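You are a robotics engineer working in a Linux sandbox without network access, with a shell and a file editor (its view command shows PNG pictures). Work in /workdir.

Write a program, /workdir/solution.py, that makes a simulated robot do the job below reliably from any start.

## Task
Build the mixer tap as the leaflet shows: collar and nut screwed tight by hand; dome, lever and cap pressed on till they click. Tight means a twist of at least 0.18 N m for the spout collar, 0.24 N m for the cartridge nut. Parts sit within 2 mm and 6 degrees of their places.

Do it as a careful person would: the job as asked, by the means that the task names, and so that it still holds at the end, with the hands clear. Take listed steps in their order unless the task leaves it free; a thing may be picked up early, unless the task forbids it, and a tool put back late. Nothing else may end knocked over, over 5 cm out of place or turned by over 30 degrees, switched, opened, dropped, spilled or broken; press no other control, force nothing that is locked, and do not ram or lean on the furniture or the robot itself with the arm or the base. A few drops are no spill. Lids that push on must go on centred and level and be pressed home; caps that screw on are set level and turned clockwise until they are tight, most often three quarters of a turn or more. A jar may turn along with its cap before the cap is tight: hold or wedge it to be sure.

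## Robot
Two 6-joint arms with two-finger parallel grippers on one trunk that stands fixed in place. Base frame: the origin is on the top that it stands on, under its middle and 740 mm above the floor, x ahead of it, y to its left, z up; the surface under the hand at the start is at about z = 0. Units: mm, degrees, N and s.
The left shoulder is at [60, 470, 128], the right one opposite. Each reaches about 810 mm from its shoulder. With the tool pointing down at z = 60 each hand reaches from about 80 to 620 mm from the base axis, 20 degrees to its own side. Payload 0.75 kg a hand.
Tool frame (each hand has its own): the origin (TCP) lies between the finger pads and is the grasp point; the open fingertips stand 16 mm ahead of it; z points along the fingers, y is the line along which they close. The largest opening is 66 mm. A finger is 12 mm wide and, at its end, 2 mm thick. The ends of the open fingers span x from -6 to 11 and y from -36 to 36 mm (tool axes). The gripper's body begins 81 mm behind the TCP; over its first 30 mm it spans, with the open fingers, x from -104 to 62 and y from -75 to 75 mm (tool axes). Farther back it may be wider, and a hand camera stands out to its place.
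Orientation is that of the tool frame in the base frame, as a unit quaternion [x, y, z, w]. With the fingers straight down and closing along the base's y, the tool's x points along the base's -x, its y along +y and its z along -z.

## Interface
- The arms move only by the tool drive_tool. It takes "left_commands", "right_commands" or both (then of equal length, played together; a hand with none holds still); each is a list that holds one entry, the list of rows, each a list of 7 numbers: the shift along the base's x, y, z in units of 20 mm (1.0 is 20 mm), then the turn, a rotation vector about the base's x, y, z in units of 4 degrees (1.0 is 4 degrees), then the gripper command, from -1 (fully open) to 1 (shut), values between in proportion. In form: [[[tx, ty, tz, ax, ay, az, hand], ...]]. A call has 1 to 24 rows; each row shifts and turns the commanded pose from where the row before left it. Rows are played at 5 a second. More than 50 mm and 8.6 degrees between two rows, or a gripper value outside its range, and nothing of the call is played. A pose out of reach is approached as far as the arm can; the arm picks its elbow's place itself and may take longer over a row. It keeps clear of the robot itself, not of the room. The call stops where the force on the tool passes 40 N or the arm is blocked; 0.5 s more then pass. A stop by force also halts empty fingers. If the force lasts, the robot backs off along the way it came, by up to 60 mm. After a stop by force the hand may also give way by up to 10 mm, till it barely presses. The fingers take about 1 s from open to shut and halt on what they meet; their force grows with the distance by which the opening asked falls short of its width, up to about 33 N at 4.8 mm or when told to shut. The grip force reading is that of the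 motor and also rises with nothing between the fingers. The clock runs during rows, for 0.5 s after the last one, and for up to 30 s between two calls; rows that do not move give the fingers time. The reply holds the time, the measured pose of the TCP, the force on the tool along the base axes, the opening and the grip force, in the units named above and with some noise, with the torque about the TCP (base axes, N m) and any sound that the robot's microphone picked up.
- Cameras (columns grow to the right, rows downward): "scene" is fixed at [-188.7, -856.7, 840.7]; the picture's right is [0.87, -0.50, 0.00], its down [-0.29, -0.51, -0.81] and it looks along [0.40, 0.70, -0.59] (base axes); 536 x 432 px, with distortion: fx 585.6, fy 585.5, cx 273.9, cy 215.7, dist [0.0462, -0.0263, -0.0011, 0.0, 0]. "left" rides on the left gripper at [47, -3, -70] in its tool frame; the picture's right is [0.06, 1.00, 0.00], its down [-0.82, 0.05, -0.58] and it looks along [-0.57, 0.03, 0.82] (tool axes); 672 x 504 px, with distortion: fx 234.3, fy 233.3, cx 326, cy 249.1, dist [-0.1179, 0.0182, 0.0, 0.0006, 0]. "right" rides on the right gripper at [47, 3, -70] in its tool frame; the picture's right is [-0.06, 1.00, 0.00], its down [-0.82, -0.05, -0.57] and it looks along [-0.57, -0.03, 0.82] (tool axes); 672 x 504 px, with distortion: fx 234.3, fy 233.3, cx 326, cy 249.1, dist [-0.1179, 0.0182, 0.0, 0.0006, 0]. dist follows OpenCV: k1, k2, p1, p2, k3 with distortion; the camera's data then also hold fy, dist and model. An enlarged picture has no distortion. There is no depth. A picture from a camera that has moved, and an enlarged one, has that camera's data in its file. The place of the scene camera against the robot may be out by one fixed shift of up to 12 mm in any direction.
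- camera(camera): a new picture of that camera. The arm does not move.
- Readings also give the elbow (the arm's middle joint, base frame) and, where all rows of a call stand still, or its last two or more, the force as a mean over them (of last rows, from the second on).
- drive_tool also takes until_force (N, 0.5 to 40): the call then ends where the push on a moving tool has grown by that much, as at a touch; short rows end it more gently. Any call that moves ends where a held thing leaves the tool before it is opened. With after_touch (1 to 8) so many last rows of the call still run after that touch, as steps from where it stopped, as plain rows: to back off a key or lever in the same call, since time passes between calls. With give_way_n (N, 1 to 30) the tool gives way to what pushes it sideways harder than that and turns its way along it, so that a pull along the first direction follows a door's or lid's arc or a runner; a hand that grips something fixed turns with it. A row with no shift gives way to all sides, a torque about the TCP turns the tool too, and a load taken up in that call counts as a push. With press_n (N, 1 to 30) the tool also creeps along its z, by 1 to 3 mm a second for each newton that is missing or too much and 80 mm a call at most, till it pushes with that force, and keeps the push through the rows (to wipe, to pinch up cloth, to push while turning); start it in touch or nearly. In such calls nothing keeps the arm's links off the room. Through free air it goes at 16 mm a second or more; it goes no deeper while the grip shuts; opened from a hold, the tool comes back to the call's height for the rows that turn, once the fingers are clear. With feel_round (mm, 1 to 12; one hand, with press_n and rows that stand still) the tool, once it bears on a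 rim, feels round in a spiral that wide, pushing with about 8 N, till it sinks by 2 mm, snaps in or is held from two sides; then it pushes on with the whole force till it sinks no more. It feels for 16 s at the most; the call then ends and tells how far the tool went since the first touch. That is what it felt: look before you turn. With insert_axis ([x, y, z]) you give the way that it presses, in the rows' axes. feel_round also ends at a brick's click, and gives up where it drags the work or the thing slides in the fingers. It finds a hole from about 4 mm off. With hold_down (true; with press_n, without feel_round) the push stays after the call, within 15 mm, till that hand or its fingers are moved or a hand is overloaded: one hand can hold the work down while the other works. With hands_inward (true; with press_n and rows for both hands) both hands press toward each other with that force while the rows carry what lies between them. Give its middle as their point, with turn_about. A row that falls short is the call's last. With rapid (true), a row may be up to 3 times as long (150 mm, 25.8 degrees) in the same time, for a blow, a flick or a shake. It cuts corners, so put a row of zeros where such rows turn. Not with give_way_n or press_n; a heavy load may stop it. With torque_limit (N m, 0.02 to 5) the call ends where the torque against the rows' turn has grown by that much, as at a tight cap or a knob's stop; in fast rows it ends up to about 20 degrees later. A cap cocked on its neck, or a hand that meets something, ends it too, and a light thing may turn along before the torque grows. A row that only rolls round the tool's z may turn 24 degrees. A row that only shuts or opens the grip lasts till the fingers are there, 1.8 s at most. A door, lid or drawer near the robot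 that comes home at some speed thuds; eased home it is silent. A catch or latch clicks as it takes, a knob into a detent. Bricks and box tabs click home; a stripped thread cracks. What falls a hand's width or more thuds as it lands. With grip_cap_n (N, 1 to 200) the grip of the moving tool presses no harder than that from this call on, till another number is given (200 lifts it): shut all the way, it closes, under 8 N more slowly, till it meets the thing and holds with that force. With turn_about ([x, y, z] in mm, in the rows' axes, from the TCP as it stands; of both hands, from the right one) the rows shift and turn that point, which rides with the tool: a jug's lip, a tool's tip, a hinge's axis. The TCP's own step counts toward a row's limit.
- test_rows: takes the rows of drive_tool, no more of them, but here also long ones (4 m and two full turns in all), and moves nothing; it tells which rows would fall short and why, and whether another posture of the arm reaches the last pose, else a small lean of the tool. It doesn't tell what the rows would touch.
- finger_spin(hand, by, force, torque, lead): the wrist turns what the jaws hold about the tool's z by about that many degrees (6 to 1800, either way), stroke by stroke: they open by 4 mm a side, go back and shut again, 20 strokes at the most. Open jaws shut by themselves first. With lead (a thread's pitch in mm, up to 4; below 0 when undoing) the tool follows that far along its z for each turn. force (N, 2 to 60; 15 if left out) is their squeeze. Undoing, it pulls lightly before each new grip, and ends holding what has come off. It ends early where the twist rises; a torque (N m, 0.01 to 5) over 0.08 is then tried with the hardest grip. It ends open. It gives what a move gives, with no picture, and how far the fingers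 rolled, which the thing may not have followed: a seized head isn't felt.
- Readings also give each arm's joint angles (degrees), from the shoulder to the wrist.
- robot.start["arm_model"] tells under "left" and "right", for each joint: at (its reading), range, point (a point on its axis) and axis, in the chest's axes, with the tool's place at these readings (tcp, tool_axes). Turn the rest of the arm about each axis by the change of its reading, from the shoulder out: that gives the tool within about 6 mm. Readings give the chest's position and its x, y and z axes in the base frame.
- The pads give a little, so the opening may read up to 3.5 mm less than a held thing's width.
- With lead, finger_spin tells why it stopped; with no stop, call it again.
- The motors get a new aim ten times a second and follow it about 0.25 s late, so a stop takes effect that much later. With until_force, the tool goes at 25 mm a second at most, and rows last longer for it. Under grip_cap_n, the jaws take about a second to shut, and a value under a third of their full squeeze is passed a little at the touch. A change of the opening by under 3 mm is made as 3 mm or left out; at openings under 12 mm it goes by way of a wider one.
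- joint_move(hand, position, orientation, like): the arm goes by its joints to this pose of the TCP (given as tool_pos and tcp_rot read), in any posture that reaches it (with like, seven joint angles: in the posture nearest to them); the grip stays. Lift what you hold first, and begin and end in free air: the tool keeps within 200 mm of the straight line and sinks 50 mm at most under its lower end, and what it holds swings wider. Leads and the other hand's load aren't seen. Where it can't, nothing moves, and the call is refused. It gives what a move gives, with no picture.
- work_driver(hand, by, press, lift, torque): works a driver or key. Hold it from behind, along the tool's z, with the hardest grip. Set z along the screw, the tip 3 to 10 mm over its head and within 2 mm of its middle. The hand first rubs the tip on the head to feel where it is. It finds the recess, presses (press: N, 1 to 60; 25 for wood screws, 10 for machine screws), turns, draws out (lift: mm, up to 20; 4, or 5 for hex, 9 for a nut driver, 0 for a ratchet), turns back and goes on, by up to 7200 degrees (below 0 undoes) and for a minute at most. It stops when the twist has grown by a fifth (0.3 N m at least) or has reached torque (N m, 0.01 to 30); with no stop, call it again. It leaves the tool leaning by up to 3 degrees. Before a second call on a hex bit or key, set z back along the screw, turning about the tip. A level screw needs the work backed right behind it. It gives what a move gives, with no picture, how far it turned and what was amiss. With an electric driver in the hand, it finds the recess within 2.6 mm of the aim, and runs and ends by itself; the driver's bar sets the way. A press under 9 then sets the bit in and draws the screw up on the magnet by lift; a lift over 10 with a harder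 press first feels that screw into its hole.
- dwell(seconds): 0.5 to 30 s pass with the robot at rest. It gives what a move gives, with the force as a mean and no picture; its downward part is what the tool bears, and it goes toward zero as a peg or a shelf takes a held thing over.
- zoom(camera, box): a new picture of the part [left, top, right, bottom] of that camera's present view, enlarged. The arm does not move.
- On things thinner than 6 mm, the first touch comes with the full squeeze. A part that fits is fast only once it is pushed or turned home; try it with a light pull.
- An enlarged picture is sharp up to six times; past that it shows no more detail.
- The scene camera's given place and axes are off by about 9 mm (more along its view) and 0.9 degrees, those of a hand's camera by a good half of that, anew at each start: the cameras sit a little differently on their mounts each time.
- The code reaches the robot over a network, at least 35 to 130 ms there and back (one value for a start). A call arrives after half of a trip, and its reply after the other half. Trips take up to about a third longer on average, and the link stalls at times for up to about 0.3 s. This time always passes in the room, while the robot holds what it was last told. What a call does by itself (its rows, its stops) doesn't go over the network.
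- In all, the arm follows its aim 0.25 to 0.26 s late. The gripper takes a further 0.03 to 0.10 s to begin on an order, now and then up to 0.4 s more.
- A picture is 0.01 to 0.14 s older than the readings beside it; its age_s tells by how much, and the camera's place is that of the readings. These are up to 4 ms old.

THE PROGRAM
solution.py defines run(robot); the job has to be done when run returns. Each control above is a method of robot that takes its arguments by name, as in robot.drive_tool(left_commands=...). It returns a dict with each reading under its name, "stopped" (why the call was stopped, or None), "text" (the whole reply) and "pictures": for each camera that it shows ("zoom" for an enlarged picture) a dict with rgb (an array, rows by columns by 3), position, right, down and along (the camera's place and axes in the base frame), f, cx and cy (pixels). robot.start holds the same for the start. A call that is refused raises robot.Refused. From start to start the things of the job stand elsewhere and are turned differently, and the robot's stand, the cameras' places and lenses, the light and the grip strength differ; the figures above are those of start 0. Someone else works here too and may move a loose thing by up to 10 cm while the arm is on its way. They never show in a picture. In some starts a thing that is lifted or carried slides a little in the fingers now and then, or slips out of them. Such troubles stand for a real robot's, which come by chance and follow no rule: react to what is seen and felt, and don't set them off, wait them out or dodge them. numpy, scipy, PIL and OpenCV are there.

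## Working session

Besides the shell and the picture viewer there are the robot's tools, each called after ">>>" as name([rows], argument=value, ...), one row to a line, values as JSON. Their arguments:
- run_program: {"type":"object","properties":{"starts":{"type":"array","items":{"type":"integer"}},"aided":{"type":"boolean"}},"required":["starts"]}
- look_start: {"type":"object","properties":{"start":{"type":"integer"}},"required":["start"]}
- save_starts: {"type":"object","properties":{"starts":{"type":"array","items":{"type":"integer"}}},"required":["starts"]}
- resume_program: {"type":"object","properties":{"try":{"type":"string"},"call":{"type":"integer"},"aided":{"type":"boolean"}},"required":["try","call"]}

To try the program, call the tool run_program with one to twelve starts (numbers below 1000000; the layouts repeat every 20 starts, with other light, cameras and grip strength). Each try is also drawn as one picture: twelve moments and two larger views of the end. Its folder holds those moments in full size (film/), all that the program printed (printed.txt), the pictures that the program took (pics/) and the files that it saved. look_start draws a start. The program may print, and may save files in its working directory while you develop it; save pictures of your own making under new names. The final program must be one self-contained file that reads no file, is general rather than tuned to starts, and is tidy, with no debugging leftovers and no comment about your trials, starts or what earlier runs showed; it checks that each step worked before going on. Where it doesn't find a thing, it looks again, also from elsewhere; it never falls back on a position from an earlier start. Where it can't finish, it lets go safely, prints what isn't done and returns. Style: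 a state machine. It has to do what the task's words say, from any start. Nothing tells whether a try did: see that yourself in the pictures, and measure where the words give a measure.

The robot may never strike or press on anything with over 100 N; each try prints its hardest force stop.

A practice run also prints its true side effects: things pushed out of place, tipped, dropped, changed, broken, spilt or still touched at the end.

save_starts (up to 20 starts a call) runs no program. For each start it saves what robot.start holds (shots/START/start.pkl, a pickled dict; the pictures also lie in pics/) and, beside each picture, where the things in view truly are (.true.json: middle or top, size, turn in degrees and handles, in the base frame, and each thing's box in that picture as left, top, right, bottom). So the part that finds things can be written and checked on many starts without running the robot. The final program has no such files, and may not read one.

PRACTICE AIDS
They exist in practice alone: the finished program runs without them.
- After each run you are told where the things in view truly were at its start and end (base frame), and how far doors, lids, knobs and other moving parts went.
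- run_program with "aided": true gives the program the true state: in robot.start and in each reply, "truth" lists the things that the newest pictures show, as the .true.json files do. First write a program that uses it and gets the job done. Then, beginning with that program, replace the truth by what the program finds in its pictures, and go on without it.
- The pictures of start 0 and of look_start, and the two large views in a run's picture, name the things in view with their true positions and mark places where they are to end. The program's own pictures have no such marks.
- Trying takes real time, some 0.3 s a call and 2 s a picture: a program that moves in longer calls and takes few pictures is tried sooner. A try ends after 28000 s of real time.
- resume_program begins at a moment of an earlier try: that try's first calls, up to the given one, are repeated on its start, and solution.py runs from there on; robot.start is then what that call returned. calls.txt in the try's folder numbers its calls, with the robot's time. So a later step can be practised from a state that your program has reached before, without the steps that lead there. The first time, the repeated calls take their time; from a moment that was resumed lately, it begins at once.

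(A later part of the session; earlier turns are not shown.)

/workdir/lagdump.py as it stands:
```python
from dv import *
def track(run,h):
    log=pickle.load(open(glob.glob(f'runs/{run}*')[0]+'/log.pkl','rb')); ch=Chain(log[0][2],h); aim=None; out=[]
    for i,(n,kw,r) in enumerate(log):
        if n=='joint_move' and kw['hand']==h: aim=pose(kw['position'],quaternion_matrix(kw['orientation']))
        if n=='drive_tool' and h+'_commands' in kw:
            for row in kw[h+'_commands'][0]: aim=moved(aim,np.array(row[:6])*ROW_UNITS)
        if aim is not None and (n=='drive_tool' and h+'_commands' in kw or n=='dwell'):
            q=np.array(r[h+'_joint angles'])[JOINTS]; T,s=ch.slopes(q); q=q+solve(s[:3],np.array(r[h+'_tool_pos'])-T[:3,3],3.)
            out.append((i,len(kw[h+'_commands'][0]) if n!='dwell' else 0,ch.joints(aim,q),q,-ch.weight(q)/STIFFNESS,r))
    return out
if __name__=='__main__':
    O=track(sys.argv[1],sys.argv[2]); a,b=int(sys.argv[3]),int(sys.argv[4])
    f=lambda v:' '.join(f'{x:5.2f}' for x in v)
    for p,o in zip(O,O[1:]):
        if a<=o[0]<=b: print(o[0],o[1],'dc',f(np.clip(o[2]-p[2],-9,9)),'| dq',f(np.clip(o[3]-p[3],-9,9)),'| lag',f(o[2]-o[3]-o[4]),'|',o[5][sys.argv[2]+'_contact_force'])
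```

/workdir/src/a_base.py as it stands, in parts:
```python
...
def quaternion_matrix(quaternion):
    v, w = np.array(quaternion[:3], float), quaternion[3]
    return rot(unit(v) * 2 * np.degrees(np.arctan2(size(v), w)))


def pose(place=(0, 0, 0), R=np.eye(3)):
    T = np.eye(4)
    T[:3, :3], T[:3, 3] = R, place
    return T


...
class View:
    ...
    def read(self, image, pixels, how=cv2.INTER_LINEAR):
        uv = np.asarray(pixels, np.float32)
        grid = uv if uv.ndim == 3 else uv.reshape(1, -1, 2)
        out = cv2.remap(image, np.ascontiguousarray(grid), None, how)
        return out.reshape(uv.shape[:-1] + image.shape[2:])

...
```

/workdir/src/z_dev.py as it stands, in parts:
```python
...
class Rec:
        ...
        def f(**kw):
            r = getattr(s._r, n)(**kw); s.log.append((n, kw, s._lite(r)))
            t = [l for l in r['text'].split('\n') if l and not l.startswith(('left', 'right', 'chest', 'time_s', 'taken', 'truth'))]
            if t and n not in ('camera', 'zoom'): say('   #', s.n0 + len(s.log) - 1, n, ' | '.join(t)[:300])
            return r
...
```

```bash
cd /workdir && export OMP_NUM_THREADS=1 OPENBLAS_NUM_THREADS=1; python - <<'EOF'
s=open('lagdump.py').read()
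s=s.replace("        if aim is not None and (n==","            if r['stopped']: aim=pose(r[h+'_tool_pos'],quaternion_matrix(r[h+'_tcp_rot']))\n        if aim is not None and (n==")
s=s.replace("o[5][sys.argv[2]+'_contact_force'])","o[5][sys.argv[2]+'_contact_force'],'q',f(o[3]) if len(sys.argv)>5 else '')")
open('lagdump.py','w').write(s)
EOF
python lagdump.py 030_start6 right 392 401 q; echo; python lagdump.py 030_start6 right 404 420 q; python lagdump.py 030_start6 right 257 257 q
```

```text
392 3 dc  0.00  0.05  0.40 -0.00 -0.45  0.01 | dq  0.02 -0.24  0.50 -0.09 -0.68 -0.00 | lag -0.02  0.82  1.25  0.32 -0.16  0.99 | [1.7, 3.6, 5.6] q 55.77 19.44 76.13 -1.01 57.24 -2.00
393 2 dc  0.00  0.00 -0.00 -0.00  0.00  0.00 | dq  0.00 -0.04  0.08  0.00 -0.14  0.00 | lag -0.02  0.86  1.17  0.32 -0.03  0.99 | [0.8, 1.7, 0.7] q 55.77 19.40 76.21 -1.01 57.11 -2.00
394 2 dc -0.00  0.00 -0.00  0.00  0.00 -0.00 | dq -0.00  0.00  0.01 -0.00  0.01 -0.00 | lag -0.02  0.86  1.16  0.32 -0.03  0.99 | [1.7, 1.3, 0.0] q 55.77 19.40 76.22 -1.01 57.11 -2.00
395 5 dc -0.78  4.33 -9.00  1.64  9.00 -1.96 | dq -0.58  3.79 -9.00  1.61  9.00 -2.20 | lag -0.22  1.44  0.53  0.34 -0.32  1.23 | [-2.6, -4.3, -1.5] q 55.19 23.20 65.78  0.60 68.79 -4.20
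396 14 dc -7.02  9.00 -9.00  9.00  9.00 -9.00 | dq -7.49  9.00 -9.00  9.00  9.00 -9.00 | lag  0.25  0.54  1.93 -0.85 -1.33  1.10 | [0.4, -0.1, 0.6] q 47.69 34.31 47.43 21.19 89.22 -67.60
398 3 dc  0.09 -0.84  3.94  0.05 -2.94 -1.00 | dq -0.02 -0.09  4.17 -0.01 -3.23 -1.10 | lag  0.37 -0.20  1.69 -0.79 -1.04  1.20 | [4.7, 5.2, 2.0] q 47.67 34.23 51.60 21.19 85.99 -68.70
399 3 dc  0.15 -0.18 -1.29 -0.06  1.33  0.66 | dq -0.00 -0.02 -0.69  0.10  1.22  0.50 | lag  0.52 -0.36  1.09 -0.95 -0.93  1.36 | [-0.1, -0.7, -2.2] q 47.67 34.20 50.91 21.29 87.21 -68.20
400 3 dc  0.10  0.46 -1.70 -0.04  1.13  0.52 | dq  0.07  0.03 -2.29 -0.01  1.39  0.70 | lag  0.55  0.07  1.68 -0.98 -1.19  1.18 | [-2.2, -2.9, -1.0] q 47.73 34.23 48.62 21.27 88.60 -67.50
401 2 dc  0.00 -0.00  0.00 -0.00 -0.00 -0.00 | dq  0.06 -0.02 -0.31  0.22  0.10  0.20 | lag  0.49  0.09  1.99 -1.20 -1.29  0.98 | [3.2, 3.4, 4.0] q 47.79 34.21 48.31 21.50 88.71 -67.30

404 17 dc  8.83 -9.00  9.00 -9.00 -9.00  9.00 | dq  9.00 -9.00  9.00 -9.00 -9.00  9.00 | lag  0.18 -0.59  1.71 -0.08 -0.71  1.81 | [4.3, 5.9, 2.8] q 55.30 24.09 60.09  0.40 73.79 -3.20
406 10 dc -0.38  0.97  5.39  0.19 -5.13 -0.07 | dq -0.16 -0.57  6.34 -0.19 -5.78  0.10 | lag -0.05  0.95  0.76  0.29 -0.05  1.64 | [1.3, 2.1, 1.0] q 55.14 23.52 66.42  0.21 68.01 -3.10
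407 14 dc -7.18  9.00 -9.00  9.00  9.00 -9.00 | dq -7.46  9.00 -9.00  9.00  9.00 -9.00 | lag  0.23  0.43  2.13 -0.83 -1.51  0.89 | [-4.5, -4.8, -2.6] q 47.68 34.22 47.59 21.19 89.28 -67.50
409 3 dc  0.14 -0.65  3.61  0.04 -2.82 -0.91 | dq  0.01 -0.04  3.02  0.00 -2.45 -1.00 | lag  0.36 -0.18  2.72 -0.79 -1.87  0.98 | [2.5, 3.3, 1.9] q 47.69 34.18 50.61 21.20 86.82 -68.50
410 3 dc  0.15 -0.32  0.04 -0.03  0.21  0.24 | dq -0.01 -0.04  0.19 -0.00  0.01 -0.00 | lag  0.53 -0.47  2.57 -0.82 -1.67  1.23 | [3.8, 3.9, 0.9] q 47.68 34.15 50.80 21.19 86.83 -68.50
411 3 dc  0.16 -0.13 -0.43 -0.04  0.47  0.35 | dq  0.17 -0.02  0.03 -0.02  0.09  0.30 | lag  0.52 -0.58  2.10 -0.85 -1.29  1.28 | [4.6, 5.4, 1.0] q 47.85 34.12 50.83 21.18 86.92 -68.20
412 2 dc -0.00  0.00 -0.00  0.00  0.00 -0.00 | dq  0.01 -0.01 -0.01  0.01 -0.00  0.20 | lag  0.50 -0.56  2.11 -0.86 -1.29  1.08 | [4.3, 3.6, 0.7] q 47.86 34.11 50.82 21.18 86.92 -68.00
413 24 dc  9.00 -0.60  0.52 -9.00 -1.58  9.00 | dq  9.00 -1.51  0.62 -9.00 -1.38  9.00 | lag -0.23  0.33  2.02  0.95 -1.48  1.83 | [-2.8, -5.8, -2.5] q 62.91 32.60 51.44 -20.59 85.54 58.40
414 2 dc  0.22  1.06 -1.84 -0.56  1.89  2.90 | dq  0.27  1.15 -1.95 -0.72  1.98  2.70 | lag -0.29  0.25  2.13  1.10 -1.58  2.03 | [-2.1, -3.6, -2.1] q 63.18 33.75 49.49 -21.31 87.52 61.10
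415 24 dc -9.00 -0.01  1.07  9.00 -0.67 -9.00 | dq -9.00 -0.15  1.11  9.00 -0.82 -9.00 | lag  0.26  0.38  2.09 -1.04 -1.43  0.72 | [-4.7, -3.3, -2.2] q 47.82 33.61 50.60 21.31 86.70 -67.20
416 2 dc -0.05  0.26 -0.45  0.12  0.46 -0.71 | dq -0.12  0.01 -0.03  0.20  0.07 -1.10 | lag  0.33  0.64  1.67 -1.11 -1.04  1.10 | [-1.8, -3.0, -0.8] q 47.70 33.61 50.58 21.50 86.77 -68.30
418 3 dc -0.02 -0.38  1.39  0.03 -0.94 -0.38 | dq  0.01  0.01  0.86 -0.01 -0.64 -0.40 | lag  0.30  0.25  2.20 -1.07 -1.34  1.13 | [2.1, 2.0, 1.2] q 47.71 33.62 51.44 21.50 86.13 -68.70
419 2 dc  0.00 -0.00  0.00 -0.00 -0.00 -0.00 | dq -0.03  0.00 -0.02  0.09  0.27  0.00 | lag  0.33  0.25  2.22 -1.16 -1.62  1.13 | [0.6, 0.4, 4.2] q 47.67 33.62 51.41 21.59 86.40 -68.70
420 24 dc  9.00 -0.88 -0.50 -9.00 -0.39  9.00 | dq  9.00 -0.80 -0.49 -9.00 -0.29  9.00 | lag -0.28  0.15  2.21  1.01 -1.71  2.16 | [-2.8, -6.3, -2.3] q 63.17 32.82 50.93 -21.31 86.11 57.80
257 14 dc -7.57  9.00 -9.00  9.00  9.00 -9.00 | dq -7.24  9.00 -9.00  9.00  9.00 -9.00 | lag -0.14  0.59  0.03  0.32 -0.15 -0.10 | [-1.7, -0.9, -0.1] q 48.08 33.55 53.10 20.10 85.13 -67.30
```

```bash
cd /workdir && for s in 5 11; do echo == $s; grep -v "runners\| miss\|key [0-9]\|refit\|STATE\|setting" runs/030_start$s/log.txt | awk '/inspected collar/{f=1} f' | cut -c1-130 | sed 's/   */ /g' | head -72; done
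```

```text
== 5
 inspected collar 0.59 224 [ 0.38 -0.22 0.5 0.29 -0.19 0.01]
 part [ 0.38 -0.22 149. ] tilt 0.3 yaw 0.0 truth d [-0.4 0.3 0. ] tilt 0 yaw -28.0 open 66.0
 examined 0.71 123 [-1.56 -1.53 -5.89 0.49 -9. 1.46]
 part [ 192.04 -186.94 18.11] tilt 91.0 yaw 176.7 truth d [ 1.1 1.7 -0.2] tilt 90 yaw 93.0 open 66.0
 plan right yaw 3 lean 14 pad [ 0. -0. 60.]
 at part [ 1.15 -0.04 -0.37 0.4 0.98 -0.47] [-1.8 -0.9 1.1]
 part [ 193.64 -189.36 43.72] tilt 91.1 yaw -136.3 truth d [1.5 1.9 0.2] tilt 90 yaw 94.0 open 22.7
 place [ 80. -280. 29.5] [-0.02 -1. -0. ] [ 0. -0. -1.]
 part [ 80.05 -278.4 59.92] tilt 89.4 yaw -132.6 truth d [2.3 0.6 0.7] tilt 88 yaw -2.0 open 22.4
 sink [ 80.84 -279.37 38.89] 0 [ 1.6 1. -0.2]
 sink [ 80.39 -280.22 35.47] 1.1 [0.8 1.7 1.5]
 sink [ 80.26 -280.55 30.76] 0.9 [0.8 0.5 0.3]
 sink [ 80.37 -280.45 29.62] 2.2 [-0.1 0. 4. ]
 examined 0.65 132 [-1.31 -0.81 0.51 0.37 -0. 0.09]
 part [ 79.05 -281.27 30.13] tilt 89.8 yaw -160.0 truth d [ 2.3 0.4 -0.2] tilt 90 yaw 0.0 open 65.6
 plan right yaw -90 lean 50 pad [ 0. 0. 60.]
 at part [ 0.68 0.07 -0.24 0.68 0.39 -1.29] [0.5 0.7 1.5]
 part [ 77.95 -281.26 58.49] tilt 89.3 yaw -0.8 truth d [2.3 0.4 0.1] tilt 90 yaw 0.0 open 22.7
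 part [ 4.81 1.61 187.87] tilt 2.0 yaw 106.8 truth d [-0.4 -0.3 -0.3] tilt 2 yaw 105.0 open 22.7
 hover [ -0.61 -0.45 161.42] [1.4 1.7 1.2]
 sink [ -0.72 -0.34 158.94] 2.0 [1.7 1.5 0.8]
 sink [ 0.34 0.19 157.09] 4.7 [1.6 1. 1.7]
 sink [ 0.58 -0.07 153.89] 5.6 [1.6 1.1 1.7]
 sink [ 0.45 0.02 151.82] 6.0 [1.1 2.3 1.5]
 part [ 0.53 0.27 152. ] tilt 2.1 yaw 106.4 truth d [ 0. -0.1 -0.5] tilt 2 yaw 105.0 open 22.7
 sink [ 2.19 3.54 139.75] 4.2 [-4.9 -6.3 11.1]
 down [ 2.19 3.54 139.75] 2.1 [-4.9 -6.3 11.1]
SETBACK cartridge insert it does not go down
 part [ 5.01 -1.53 186.16] tilt 4.7 yaw 104.9 truth d [-0.6 0. 0.5] tilt 5 yaw 104.0 open 22.4
 part [ 4.18 0.89 188.09] tilt 1.5 yaw 119.7 truth d [-0. -0.5 -0.6] tilt 1 yaw 119.0 open 22.4
 hover [ -0.53 -1.47 162.08] [1.1 1.1 0.5]
 sink [ 0.43 -0.68 161.75] 4.2 [1.1 0.5 1.4]
 sink [ 0.05 -1.02 157.96] 4.9 [0.8 0.3 1.3]
 sink [ 0.65 -0.05 156.24] 7.7 [2. 2. 2.8]
 sink [ 0.29 -0.5 154.02] 8.7 [1.2 1.2 1.8]
 sink [ 0.56 -0.57 151.24] 8.4 [1.1 3.1 2.4]
 part [ 0.87 0.54 151.45] tilt 2.5 yaw 119.5 truth d [-0.1 -0.8 -0.9] tilt 2 yaw 118.0 open 22.4
 sink [ 1.22 2.04 131.64] 1.3 [-3.1 -1.5 1.3]
 sink [ 1.42 2.14 128.08] 2.3 [-1.9 -1.2 1.7]
 sink [ 1.49 2.16 125.95] 4.7 [-3.7 -4.5 4.8]
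 down [ 1.49 2.16 125.95] 1.1 [-3.7 -4.5 4.8]
SETBACK cartridge insert it does not go down
 part [ 5.35 0.44 186.45] tilt 1.8 yaw 119.7 truth d [-0.4 -0.4 0.1] tilt 2 yaw 118.0 open 22.4
 part [ 4.94 2.51 188.48] tilt 1.6 yaw 119.6 truth d [-0.7 -0.3 0. ] tilt 2 yaw 118.0 open 22.4
 hover [ 0.38 -0.23 160.32] [0.6 1. 0.6]
 sink [ 0.41 0.3 157.49] 1.7 [1.5 1.2 3.6]
 sink [ 0.4 0.25 153.7 ] 2.4 [0.8 2.2 1.6]
 part [ 0.7 0.63 153.73] tilt 2.1 yaw 119.4 truth d [-0.2 -0.2 -0.2] tilt 2 yaw 118.0 open 22.4
 sink [ 1.52 3.64 135.26] 2.0 [-3.9 -3.2 5.3]
 sink [ 1.46 3.57 133.58] 4.8 [-3. -3.2 7.1]
 down [ 1.46 3.57 133.58] 1.5 [-3. -3.2 7.1]
SETBACK cartridge insert it does not go down
 part [ 5.17 1.46 186.38] tilt 1.8 yaw 119.4 truth d [-0.2 -0.3 0.1] tilt 2 yaw 117.0 open 22.4
 part [ 6.17 1.6 187.25] tilt 1.6 yaw 119.6 truth d [ 0. -0.2 -0.7] tilt 2 yaw 117.0 open 22.4
 hover [ 0.56 -0.97 162.07] [1.4 2. 0.4]
 sink [ 0.5 -0.9 160.05] 2.5 [1.2 1.4 0.6]
 sink [ 0.66 -0.18 157.74] 4.7 [1. 1.9 2.2]
 sink [ 0.67 0.57 155.31] 6.7 [2.1 2. 2. ]
 sink [ 0.8 0.35 153.98] 7.9 [1.8 1.4 1.7]
 sink [ 0.51 0.53 151.48] 7.9 [2. 1.8 0.2]
 part [ 0.86 0.84 151.18] tilt 2.2 yaw 119.3 truth d [-0.2 -0.3 0.4] tilt 2 yaw 117.0 open 22.4
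 sink [ 1.87 2.93 133.71] 1.0 [-1.9 -1.8 2.6]
 sink [ 1.61 3.25 131.88] 3.6 [-5.1 -5.3 6.5]
 sink [ 1.92 3.1 129.47] 5.7 [-4.8 -5.3 6.5]
 down [ 1.92 3.1 129.47] 1.4 [-4.8 -5.3 6.5]
SETBACK cartridge insert it does not go down
 part [ 6.59 -0.02 185.71] tilt 2.7 yaw 119.2 truth d [-1.9 -0.9 -0.2] tilt 3 yaw 116.0 open 22.4
 part [ 4.73 1.07 187.92] tilt 1.3 yaw 134.8 truth d [-1.7 -0.7 -0.4] tilt 1 yaw 131.0 open 22.4
 hover [ 0.39 -1.36 161.83] [0.6 0. 1.1]
 sink [ 0.65 -0.89 159.12] 1.8 [0. 0.1 1.3]
 sink [ 1.21 -0.01 158.23] 5.4 [1.6 0.6 2.1]
 sink [ 1.17 0.99 153.87] 5.5 [0.8 2.1 1.6]
== 11
 inspected collar 0.58 232 [ 0.05 -0.29 0.33 0.15 -0.12 0. ]
 part [ 0.05 -0.29 148.83] tilt 0.2 yaw 0.0 truth d [-0. 0.3 0.2] tilt 0 yaw -131.0 open 65.9
 examined 0.63 145 [ 1.23 2.65 1.04 2.06 -2.33 -0.01]
 part [ -25.65 -155.66 12.34] tilt 3.1 yaw -89.9 truth d [-0.6 0.4 0.2] tilt 0 yaw -90.0 open 65.9
 plan right yaw 56 lean 28 pad [ 0. 0. 60.]
 at part [-0.36 1.08 -0.38 -0.51 1.25 -0.7 ] [ 1. -1. 2.3]
 part [ -22.84 -155.85 41.65] tilt 1.5 yaw -87.3 truth d [-0.2 0.6 -0.1] tilt 1 yaw -89.0 open 22.5
 part [ 1.87 3.32 187.71] tilt 1.3 yaw -89.1 truth d [ 0. 1.1 -0.2] tilt 1 yaw -90.0 open 22.5
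 hover [ -0.92 -0.9 162.07] [3.4 4.2 1.8]
 sink [ -1.51 -1.11 158.39] 0.8 [2.4 4.6 0.8]
 sink [ -0.26 -0.77 156.04] 3.0 [4.1 5. 3.2]
 sink [ -0.37 -0.76 152.55] 2.5 [3.1 4.9 1.7]
 part [ -0.11 -0.36 152.69] tilt 2.3 yaw -89.1 truth d [ 0.6 0.4 -0.2] tilt 2 yaw -90.0 open 22.5
 sink [ 2.71 3.38 134.53] 3.3 [-4.4 -4.7 11.1]
 sink [ 2.93 3.48 133.35] 6.6 [-5.3 -7.6 12.8]
 down [ 2.93 3.48 133.35] 2.3 [-5.3 -7.6 12.8]
SETBACK cartridge insert it does not go down
 part [ 3.76 -1.29 187.94] tilt 4.7 yaw -88.7 truth d [ 0.3 -0.2 -0.3] tilt 6 yaw -90.0 open 22.5
 part [ 4.3 2.4 187.23] tilt 1.2 yaw -89.3 truth d [ 0.6 -0.5 0.3] tilt 1 yaw -91.0 open 22.5
 hover [ -0.52 -1.29 160.16] [2.7 3.1 0.5]
 sink [ -0.32 -0.75 157.14] 1.5 [1.9 4.1 1.1]
 sink [ -0.57 -1. 152.95] 1.4 [3.7 4.9 1.3]
 part [ 0.34 -0.28 153.17] tilt 2.7 yaw -89.1 truth d [ 0.4 -0.5 0.4] tilt 2 yaw -91.0 open 22.5
 sink [ 2.69 3.19 131.27] 3.9 [-5.1 -6.3 8.3]
 sink [ 3.31 3.86 128.69] 5.8 [-5.1 -6.5 8.9]
 down [ 3.31 3.86 128.69] 2.0 [-5.1 -6.5 8.9]
SETBACK cartridge insert it does not go down
 part [ 3.93 -0.01 188.47] tilt 4.9 yaw -88.9 truth d [-1. -1.5 0.2] tilt 5 yaw -91.0 open 22.5
 part [ 4.66 3.67 187.03] tilt 1.5 yaw -89.6 truth d [-0.6 -1.1 0.5] tilt 1 yaw -91.0 open 22.5
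 hover [ 0.12 -0.01 161.84] [1. 1.8 0.4]
 sink [ 0.39 0.83 160.66] 3.3 [1.2 2.1 0.2]
 sink [ 0.75 0.76 157.17] 4.3 [1.3 2.5 2.1]
 sink [ 0.39 0.55 152.3 ] 3.6 [1. 3.2 1. ]
 part [ 1.05 1.26 152.51] tilt 2.4 yaw -89.4 truth d [-0.5 -1.2 0. ] tilt 2 yaw -91.0 open 22.5
 sink [ 3.2 4.19 132.06] 4.1 [-3.1 -4.4 6.6]
 down [ 3.2 4.19 132.06] 1.7 [-3.1 -4.4 6.6]
SETBACK cartridge insert it does not go down
 part [ 5.22 1.96 186.6 ] tilt 3.7 yaw -89.5 truth d [-1.2 -1.6 -0. ] tilt 4 yaw -91.0 open 22.5
 part [ 4.48 2.67 188.09] tilt 1.6 yaw -89.7 truth d [-1.2 -1.6 0.4] tilt 1 yaw -91.0 open 22.5
 hover [ -0.33 -0.82 161.79] [1.7 1.4 0.4]
 sink [ -0.15 -0.38 159.24] 1.9 [2.4 3.9 1.9]
 sink [ 0.89 0.5 158.42] 5.6 [2.4 3. 3.6]
 part [ 0.82 0.47 157.85] tilt 3.2 yaw -89.2 truth d [-0.7 -1.2 0.7] tilt 3 yaw -91.0 open 22.5
SETBACK cartridge insert it has caught at the rim
 part [ 5.89 3.76 186.64] tilt 4.8 yaw -88.7 truth d [-0.5 -1.2 0. ] tilt 4 yaw -91.0 open 22.5
 part [ 3.75 3.41 187.62] tilt 1.1 yaw -89.6 truth d [-0.9 -1.2 -0.1] tilt 1 yaw -91.0 open 22.5
 hover [ -0.44 -1.58 161.4 ] [1.9 1.3 1.2]
 sink [ -0.29 -0.94 159.55] 2.6 [1.1 0.8 1.8]
 sink [ 0.56 0.27 158.74] 6.3 [2.4 4. 4.6]
 part [ 0.8 -0.06 158.49] tilt 2.9 yaw -89.6 truth d [-0.7 -0.9 0.1] tilt 3 yaw -91.0 open 22.5
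SETBACK cartridge insert it has caught at the rim
 place [ 80. -320. 8.28] [ 0.04 -0.04 1. ] [ 1. 0. -0.04]
 part [ 79.33 -316.21 44.56] tilt 4.5 yaw -3.4 truth d [-2.6 -2.1 0.1] tilt 4 yaw -1.0 open 22.5
 sink [ 79.89 -314.71 22.03] 0.6 [-1. -0.7 0.4]
 sink [ 80.1 -314.96 18.17] 1.3 [ 0.3 -0.6 0.1]
 sink [ 81.14 -314.85 15.47] 3.0 [ 0.3 -0.6 4.7]
 sink [ 81.18 -314.86 15.4 ] 7.5 [ 1.3 -1.6 10.8]
real 3268 cpu 234
```

```bash
cd /workdir && for s in 0 12; do echo == $s; grep -v "runners\| miss\| sink" runs/030_start$s/log.txt | awk '/STATE examine spout/{f=1} f' | cut -c1-150 | sed 's/   */ /g' | head -36; done; echo; grep -h -A4 "STATE grasp spout" runs/030_start*/log.txt | grep "plan"; for s in 2 3 5 6 7 11; do  grep -v " miss" runs/030_start$s/log.txt | grep -A5 "STATE grasp spout" | tail -2 | tr '\n' ' ' | sed 's/   */ /g'; echo; done
```

```text
== 0
STATE examine spout left call 87 t 238.2 real 886
 examined 0.53 617 [-1.02 -0.47 1.62 0.7 -1.2 -2.6 ]
 part [120.33 170.44 13.62] tilt 1.4 yaw -0.6 truth d [ 0.1 -0.7 -1.8] tilt 2 yaw 0.0 open 65.9
STATE grasp spout left call 90 t 244.2 real 908
 plan left yaw -61 lean 30 pad [-0. -0. 42.]
 refit spout 0.56 572 [ 0.09 -0.34 0.26 -1. -1.04 0.36]
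 at part [0.11 0.75 0.05 0.19 0.37 0.16] [1. 0.2 1. ]
 refit spout 0.37 402 [ 1.1 -2.35 2.27 -9.73 -3.92 -0.69]
 anew 0.6 429 [ 5.15 -9.99 0.67 -13.55 -7.87 -5.1 ]
 part [125.49 162.06 70.29] tilt 16.5 yaw -4.1 truth d [ 0.3 -0.2 -0.3] tilt 16 yaw -6.0 open 50.8
STATE bring spout left call 102 t 272.1 real 1005
 setting inf 0
STATE lay_down spout left call 102 t 272.1 real 1005
 place [-40. 200. 13.02] [-0.03 -0.03 1. ] [0.64 0.77 0.04]
 refit spout 0.52 461 [ 0.23 -0.21 -0.8 0.13 0.09 0.22]
 part [-40.88 199.98 33. ] tilt 2.2 yaw 50.2 truth d [-0.1 -0.2 0.2] tilt 2 yaw 50.0 open 50.8
STATE examine spout left call 110 t 300.7 real 1112
 examined 0.52 772 [ 1.84 3.38 7.29 11.54 -10.17 2.79]
 part [-38.23 203.98 20.32] tilt 17.6 yaw 52.9 truth d [-0.5 -0.2 0.1] tilt 18 yaw 52.0 open 65.7
STATE grasp spout left call 113 t 305.4 real 1140
 plan right yaw 80 lean 46 pad [-0. -0. 42.]
 refit spout 0.51 567 [ 0.49 -0.54 -0.29 0.52 0.48 -0.18]
 at part [ 0.59 0.89 -0.7 -0.36 0.32 -0.13] [0.5 0.6 1.5]
 refit spout 0.34 397 [ 0.07 3.99 4.11 10.21 -3.47 -0.37]
 anew 0.51 450 [ 2.44 14.7 6.32 21.2 -3.48 -2.01]
 part [-36.26 216.03 73.44] tilt 36.7 yaw 45.5 truth d [-0.2 -0.3 0.3] tilt 37 yaw 52.0 open 50.8
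STATE bring spout right call 127 t 343.4 real 1287
 setting inf 0
STATE lay_down spout right call 127 t 343.4 real 1287
 place [ 80. -320. 20.87] [-0.3 -0. 0.95] [0.95 0. 0.3 ]
 refit spout 0.47 513 [ 5.31 4.63 1.7 5.89 -7.27 1.2 ]
 part [ 83.71 -315.22 41.96] tilt 25.2 yaw -0.5 truth d [-0.5 -0. -0.2] tilt 25 yaw 2.0 open 50.8
STATE examine spout right call 137 t 385.1 real 1447
 examined 0.54 642 [-0.13 0.01 0.57 -0.05 -0.17 -0.4 ]
 part [ 79.83 -320.17 20.75] tilt 17.7 yaw -0.5 truth d [-0. -0.5 -0.1] tilt 18 yaw 0.0 open 65.7
STATE grasp spout right call 140 t 388.2 real 1463
== 12
STATE examine spout left call 86 t 240.9 real 898
 examined 0.53 605 [ 0.02 -0.35 1.94 0.79 -1.4 -2.58]
 part [119.83 170.81 13.94] tilt 1.6 yaw -0.6 truth d [ 0.8 -1. -1.9] tilt 2 yaw 0.0 open 65.9
STATE grasp spout left call 89 t 247.3 real 920
 plan left yaw -62 lean 30 pad [-0. 0. 42.]
 refit spout 0.53 567 [ 0.07 -0.2 -0.33 -0.1 0.16 -0.62]
 at part [0.74 0.2 0.23 0.19 0.01 0.22] [ 0.2 -0.4 1. ]
 # 99 drive_tool stopped in row 14 (left hand): the held thing left the tool; the commanded pose is now the measured one
SETBACK spout grasp the left arm stopped: stopped in row 14 (left hand): the held thing left the tool; the commanded pose is now the measured one
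STATE recover spout left call 99 t 273.3 real 998
STATE scan spout left call 101 t 277.0 real 1006
STATE choose spout left call 122 t 322.6 real 1192
SETBACK spout choose it was not found
STATE recover spout left call 122 t 322.6 real 1192
STATE scan spout left call 124 t 355.6 real 1263
STATE choose spout left call 145 t 401.1 real 1534
SETBACK spout choose it was not found
STATE recover spout left call 145 t 401.1 real 1534
STATE scan spout left call 147 t 434.0 real 1592
STATE choose spout left call 168 t 480.9 real 1829
STATE examine spout left call 168 t 480.9 real 1829
 examined 0.37 639 [ 1.24 -5.29 2.21 -6.24 -5.17 -6.69]
SETBACK spout examine it is not where it was seen
STATE recover spout left call 172 t 519.4 real 1914
STATE scan spout left call 174 t 529.1 real 1933
STATE choose spout left call 195 t 572.7 real 2138
SETBACK spout choose it was not found
STATE give_up spout left call 195 t 572.7 real 2138
real 2202 cpu 503

   plan left yaw -61 lean 30 pad [-0. -0. 42.]
   plan right yaw 80 lean 46 pad [-0. -0. 42.]
   plan right yaw 59 lean 37 pad [ 0.  0. 42.]
   plan right yaw 59 lean 37 pad [ 0.  0. 42.]
   plan right yaw 59 lean 37 pad [ 0.  0. 42.]
   plan right yaw 60 lean 37 pad [ 0.  0. 42.]
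   plan right yaw 59 lean 37 pad [ 0.  0. 42.]
   plan right yaw 59 lean 37 pad [ 0.  0. 42.]
   plan right yaw 59 lean 37 pad [ 0.  0. 42.]
   plan right yaw 65 lean 37 pad [-0.  0. 42.]
   plan right yaw 60 lean 37 pad [-0. -0. 42.]
   plan right yaw 60 lean 37 pad [-0.  0. 42.]
   plan right yaw 60 lean 37 pad [-0.  0. 42.]
   plan left yaw -66 lean 31 pad [ 0. -0. 42.]
   plan left yaw -62 lean 30 pad [-0.  0. 42.]
   plan left yaw -64 lean 31 pad [-0.  0. 42.]
   plan left yaw -64 lean 41 pad [-0.  0. 42.]
   plan left yaw -68 lean 41 pad [ 0. -0. 42.]
   plan left yaw -67 lean 27 pad [ 0. -0. 42.]
   plan right yaw 71 lean 39 pad [-0.  0. 42.]
   plan left yaw -66 lean 30 pad [ 0.  0. 42.]
 refit spout 0.54 406 [ 2.01 -2.8 -0.9 -2.93 -1.97 -0.42] part [119.73 170.06 66.23] tilt 4.2 yaw -1.2 truth d [ 0.3 -0.2 0.8] tilt 4 yaw -1.0 open 51.7 
 refit spout 0.55 380 [ 0.89 -1.51 -0.85 -1.45 -0.44 0.13] part [119.37 168.79 66.54] tilt 1.6 yaw -1.7 truth d [-0.7 -1.1 -0.2] tilt 2 yaw -1.0 open 51.5 
 refit spout 0.57 377 [ 0.3 -0.77 -0.7 -0.69 -0.04 -0.2 ] part [119.24 170.03 67.46] tilt 2.1 yaw -1.0 truth d [-0.2 -0.7 -0.5] tilt 2 yaw -1.0 open 51.7 
 refit spout 0.56 259 [-3.16 -5.81 1.94 -8.64 2.55 -3.74] part [ -7.74 134.86 68.32] tilt 24.8 yaw -51.2 truth d [ 2.2 1.6 -1.3] tilt 26 yaw -57.0 open 50.8 
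 refit spout 0.56 398 [ 0.5 -1.27 -0.53 -1.49 -0.19 0.09] part [119.45 169.96 68.98] tilt 2.4 yaw -0.7 truth d [-0.4 0.3 0.1] tilt 2 yaw -1.0 open 51.7 
 refit spout 0.58 408 [ 1.44 -1.93 -1.23 -2.17 -1.26 -0.24] part [119.77 169.83 68.69] tilt 3.8 yaw -0.9 truth d [ 1.1 -0.3 -0.1] tilt 4 yaw -1.0 open 51.7 
```

```bash
cd /workdir; ls runs/030_start2/pics | sed -n 1,200p | tr '\n' ' ' | cut -c1-1500; grep -n "STATE" runs/030_start2/log.txt | head -40; cat mont.py
```

```text
000_left.json 000_left.png 000_right.json 000_right.png 000_scene.json 000_scene.png 006_left.json 006_left.png 008_left.json 008_left.png 012_left.json 012_left.png 015_left.json 015_left.png 019_left.json 019_left.png 021_left.json 021_left.png 025_right.json 025_right.png 029_right.json 029_right.png 034_right.json 034_right.png 037_right.json 037_right.png 039_right.json 039_right.png 042_right.json 042_right.png 045_right.json 045_right.png 047_right.json 047_right.png 050_right.json 050_right.png 053_right.json 053_right.png 055_right.json 055_right.png 059_left.json 059_left.png 062_left.json 062_left.png 064_left.json 064_left.png 067_left.json 067_left.png 069_left.json 069_left.png 072_zoom.json 072_zoom.png 075_zoom.json 075_zoom.png 084_zoom.json 084_zoom.png 088_left.json 088_left.png 089_zoom.json 089_zoom.png 109_zoom.json 109_zoom.png 118_left.json 118_left.png 119_zoom.json 119_zoom.png 122_zoom.json 122_zoom.png 123_left.json 123_left.png 126_zoom.json 126_zoom.png 127_left.json 127_left.png 136_zoom.json 136_zoom.png 137_left.json 137_left.png 140_left.json 140_left.png 141_zoom.json 141_zoom.png 142_left.json 142_left.png 160_zoom.json 160_zoom.png 161_left.json 161_left.png 170_left.json 170_left.png 171_zoom.json 171_zoom.png 172_left.json 172_left.png 174_zoom.json 174_zoom.png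 177_zoom.json 177_zoom.png 186_zoom.json 186_zoom.png 190_left.json 190_left.png 191_zoom.json 191_zoom.png 199_zoom.json 199_zoom.png 205_left.json 205_left.png 206_zoom.json 20
1:STATE survey lower slide ring left call 0 t 0.0 real 0
2:STATE scan lower slide ring left call 32 t 80.5 real 225
13:STATE choose lower slide ring left call 53 t 140.0 real 572
14:STATE examine lower slide ring left call 53 t 140.0 real 572
18:STATE grasp lower slide ring left call 55 t 174.6 real 640
27:STATE bring lower slide ring left call 65 t 201.5 real 720
32:STATE insert lower slide ring left call 69 t 214.6 real 768
52:STATE fasten lower slide ring left call 94 t 249.1 real 884
53:STATE inspect lower slide ring left call 94 t 249.1 real 884
57:STATE choose lower slide ring left call 97 t 253.5 real 895
58:STATE examine spout left call 97 t 253.5 real 895
61:STATE grasp spout left call 100 t 259.8 real 922
70:STATE bring spout left call 112 t 289.6 real 1014
75:STATE insert spout left call 117 t 301.5 real 1059
92:STATE fasten spout left call 140 t 335.7 real 1207
93:STATE inspect spout left call 140 t 335.7 real 1207
97:STATE choose spout left call 144 t 339.0 real 1224
98:STATE examine upper slide ring left call 144 t 339.0 real 1224
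102:STATE grasp upper slide ring left call 146 t 346.1 real 1241
112:STATE bring upper slide ring left call 157 t 376.6 real 1330
117:STATE insert upper slide ring left call 161 t 390.0 real 1378
129:STATE fasten upper slide ring left call 172 t 404.2 real 1431
130:STATE inspect upper slide ring left call 172 t 404.2 real 1431
134:STATE choose upper slide ring left call 175 t 406.9 real 1440
135:STATE examine collar left call 175 t 406.9 real 1440
138:STATE grasp collar left call 177 t 413.1 real 1454
147:STATE bring collar left call 188 t 439.8 real 1528
151:STATE recover collar left call 189 t 447.8 real 1556
152:STATE scan collar left call 191 t 451.4 real 1564
159:STATE choose collar left call 213 t 502.1 real 1725
160:STATE examine collar left call 213 t 502.1 real 1725
163:STATE grasp collar left call 216 t 539.0 real 1796
173:STATE bring collar left call 228 t 567.2 real 1866
178:STATE insert collar left call 233 t 584.8 real 1926
198:STATE fasten collar left call 254 t 610.2 real 2021
199:STATE screw collar left call 254 t 610.2 real 2021
253:STATE inspect collar right call 331 t 804.7 real 2914
256:STATE choose collar right call 334 t 807.1 real 2922
257:STATE examine cartridge right call 334 t 807.1 real 2922
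261:STATE grasp cartridge left call 337 t 818.5 real 2944
import sys,cv2,numpy as np,glob
# usage: mont.py out cols width flip files...
out,cols,w,flip=sys.argv[1],int(sys.argv[2]),int(sys.argv[3]),int(sys.argv[4])
ims=[]
for f in sys.argv[5:]:
    i=cv2.imread(f)
    if flip: i=i[::-1,::-1]
    i=cv2.resize(i,(w,w*3//4),interpolation=cv2.INTER_AREA if i.shape[1]>w else cv2.INTER_CUBIC).copy()
    cv2.putText(i,f.split('/')[-1][:-4],(4,14),0,0.45,(0,0,255),1)
    ims.append(i)
while len(ims)%cols: ims.append(np.zeros_like(ims[0]))
cv2.imwrite(out,np.vstack([np.hstack(ims[i:i+cols]) for i in range(0,len(ims),cols)]))
```

```bash
cd /workdir && P=runs/030_start2/pics; python mont.py v/m.png 3 450 0 $P/122_zoom.png $P/126_zoom.png $P/136_zoom.png $P/137_left.png $P/171_zoom.png $P/172_left.png; sed -n 135,178p runs/030_start2/log.txt | grep -v " miss\|runners" | cut -c1-200 | sed 's/   */ /g'
```

```text
STATE examine collar left call 175 t 406.9 real 1440
 examined 0.6 289 [-0.26 -0.07 0.95 -0.24 -0.68 -0.13]
 part [-162.04 217.57 11.98] tilt 25.7 yaw -0.1 truth d [ 0.1 -0.6 -1.3] tilt 25 yaw 50.0 open 65.7
STATE grasp collar left call 177 t 413.1 real 1454
 plan left yaw 179 lean 4 pad [-0. 0. 9.5]
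 refit collar 0.59 276 [ 0.11 -0.5 -0.45 0.25 0.23 0.12]
 at part [ 0.17 0.66 0.2 -0.11 -0.16 0.25] [ 0.4 -0.2 2.4]
 refit collar 0.61 173 [-0.64 -0.85 -0.55 -0.16 0.49 -0.08]
 part [-162.91 220.21 30.32] tilt 24.7 yaw 0.0 truth d [-0.2 -0.2 0.3] tilt 25 yaw 50.0 open 50.2
STATE bring collar left call 188 t 439.8 real 1528
 setting 0.0 -237
 # 189 drive_tool heard: thud | stopped in row 15 (left hand): the held thing left the tool; the commanded pose is now the measured one
SETBACK collar bring the left arm stopped: stopped in row 15 (left hand): the held thing left the tool; the commanded pose is now the measured one
STATE recover collar left call 189 t 447.8 real 1556
STATE scan collar left call 191 t 451.4 real 1564
STATE choose collar left call 213 t 502.1 real 1725
STATE examine collar left call 213 t 502.1 real 1725
 examined 0.56 289 [-0.59 0.53 0.13 0.14 0.61 -0.01]
 part [-164.13 213.53 11.16] tilt 24.4 yaw -0.1 truth d [ 0. -0.5 -0.5] tilt 24 yaw 46.0 open 65.7
STATE grasp collar left call 216 t 539.0 real 1796
 plan left yaw -180 lean 6 pad [0. 0. 9.5]
 refit collar 0.59 280 [ 0.76 -0.39 0.06 -0.09 0.5 -0.04]
 at part [ 0.48 0.22 -0.66 0.71 0.26 0.26] [-0.2 0. 1.3]
 refit collar 0.59 183 [-0.74 0.49 -1.04 -0.11 0.75 -0.06]
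 part [-165.1 214.26 34. ] tilt 23.4 yaw 0.1 truth d [-0.1 -0.3 -0.4] tilt 24 yaw 47.0 open 50.9
STATE bring collar left call 228 t 567.2 real 1866
 setting 0.0 122
 tap moved [ 0.16 -0.19] 0.02 tilt [ 0.01 -0.08] dz 0.08
 refit collar 0.59 217 [ 0.28 1.05 -0.3 -0.35 -0.09 0. ]
 part [ 0.2 0.23 179.2 ] tilt 0.7 yaw 122.1 truth d [-0.2 0.8 0.8] tilt 1 yaw 171.0 open 50.9
STATE insert collar left call 233 t 584.8 real 1926
```

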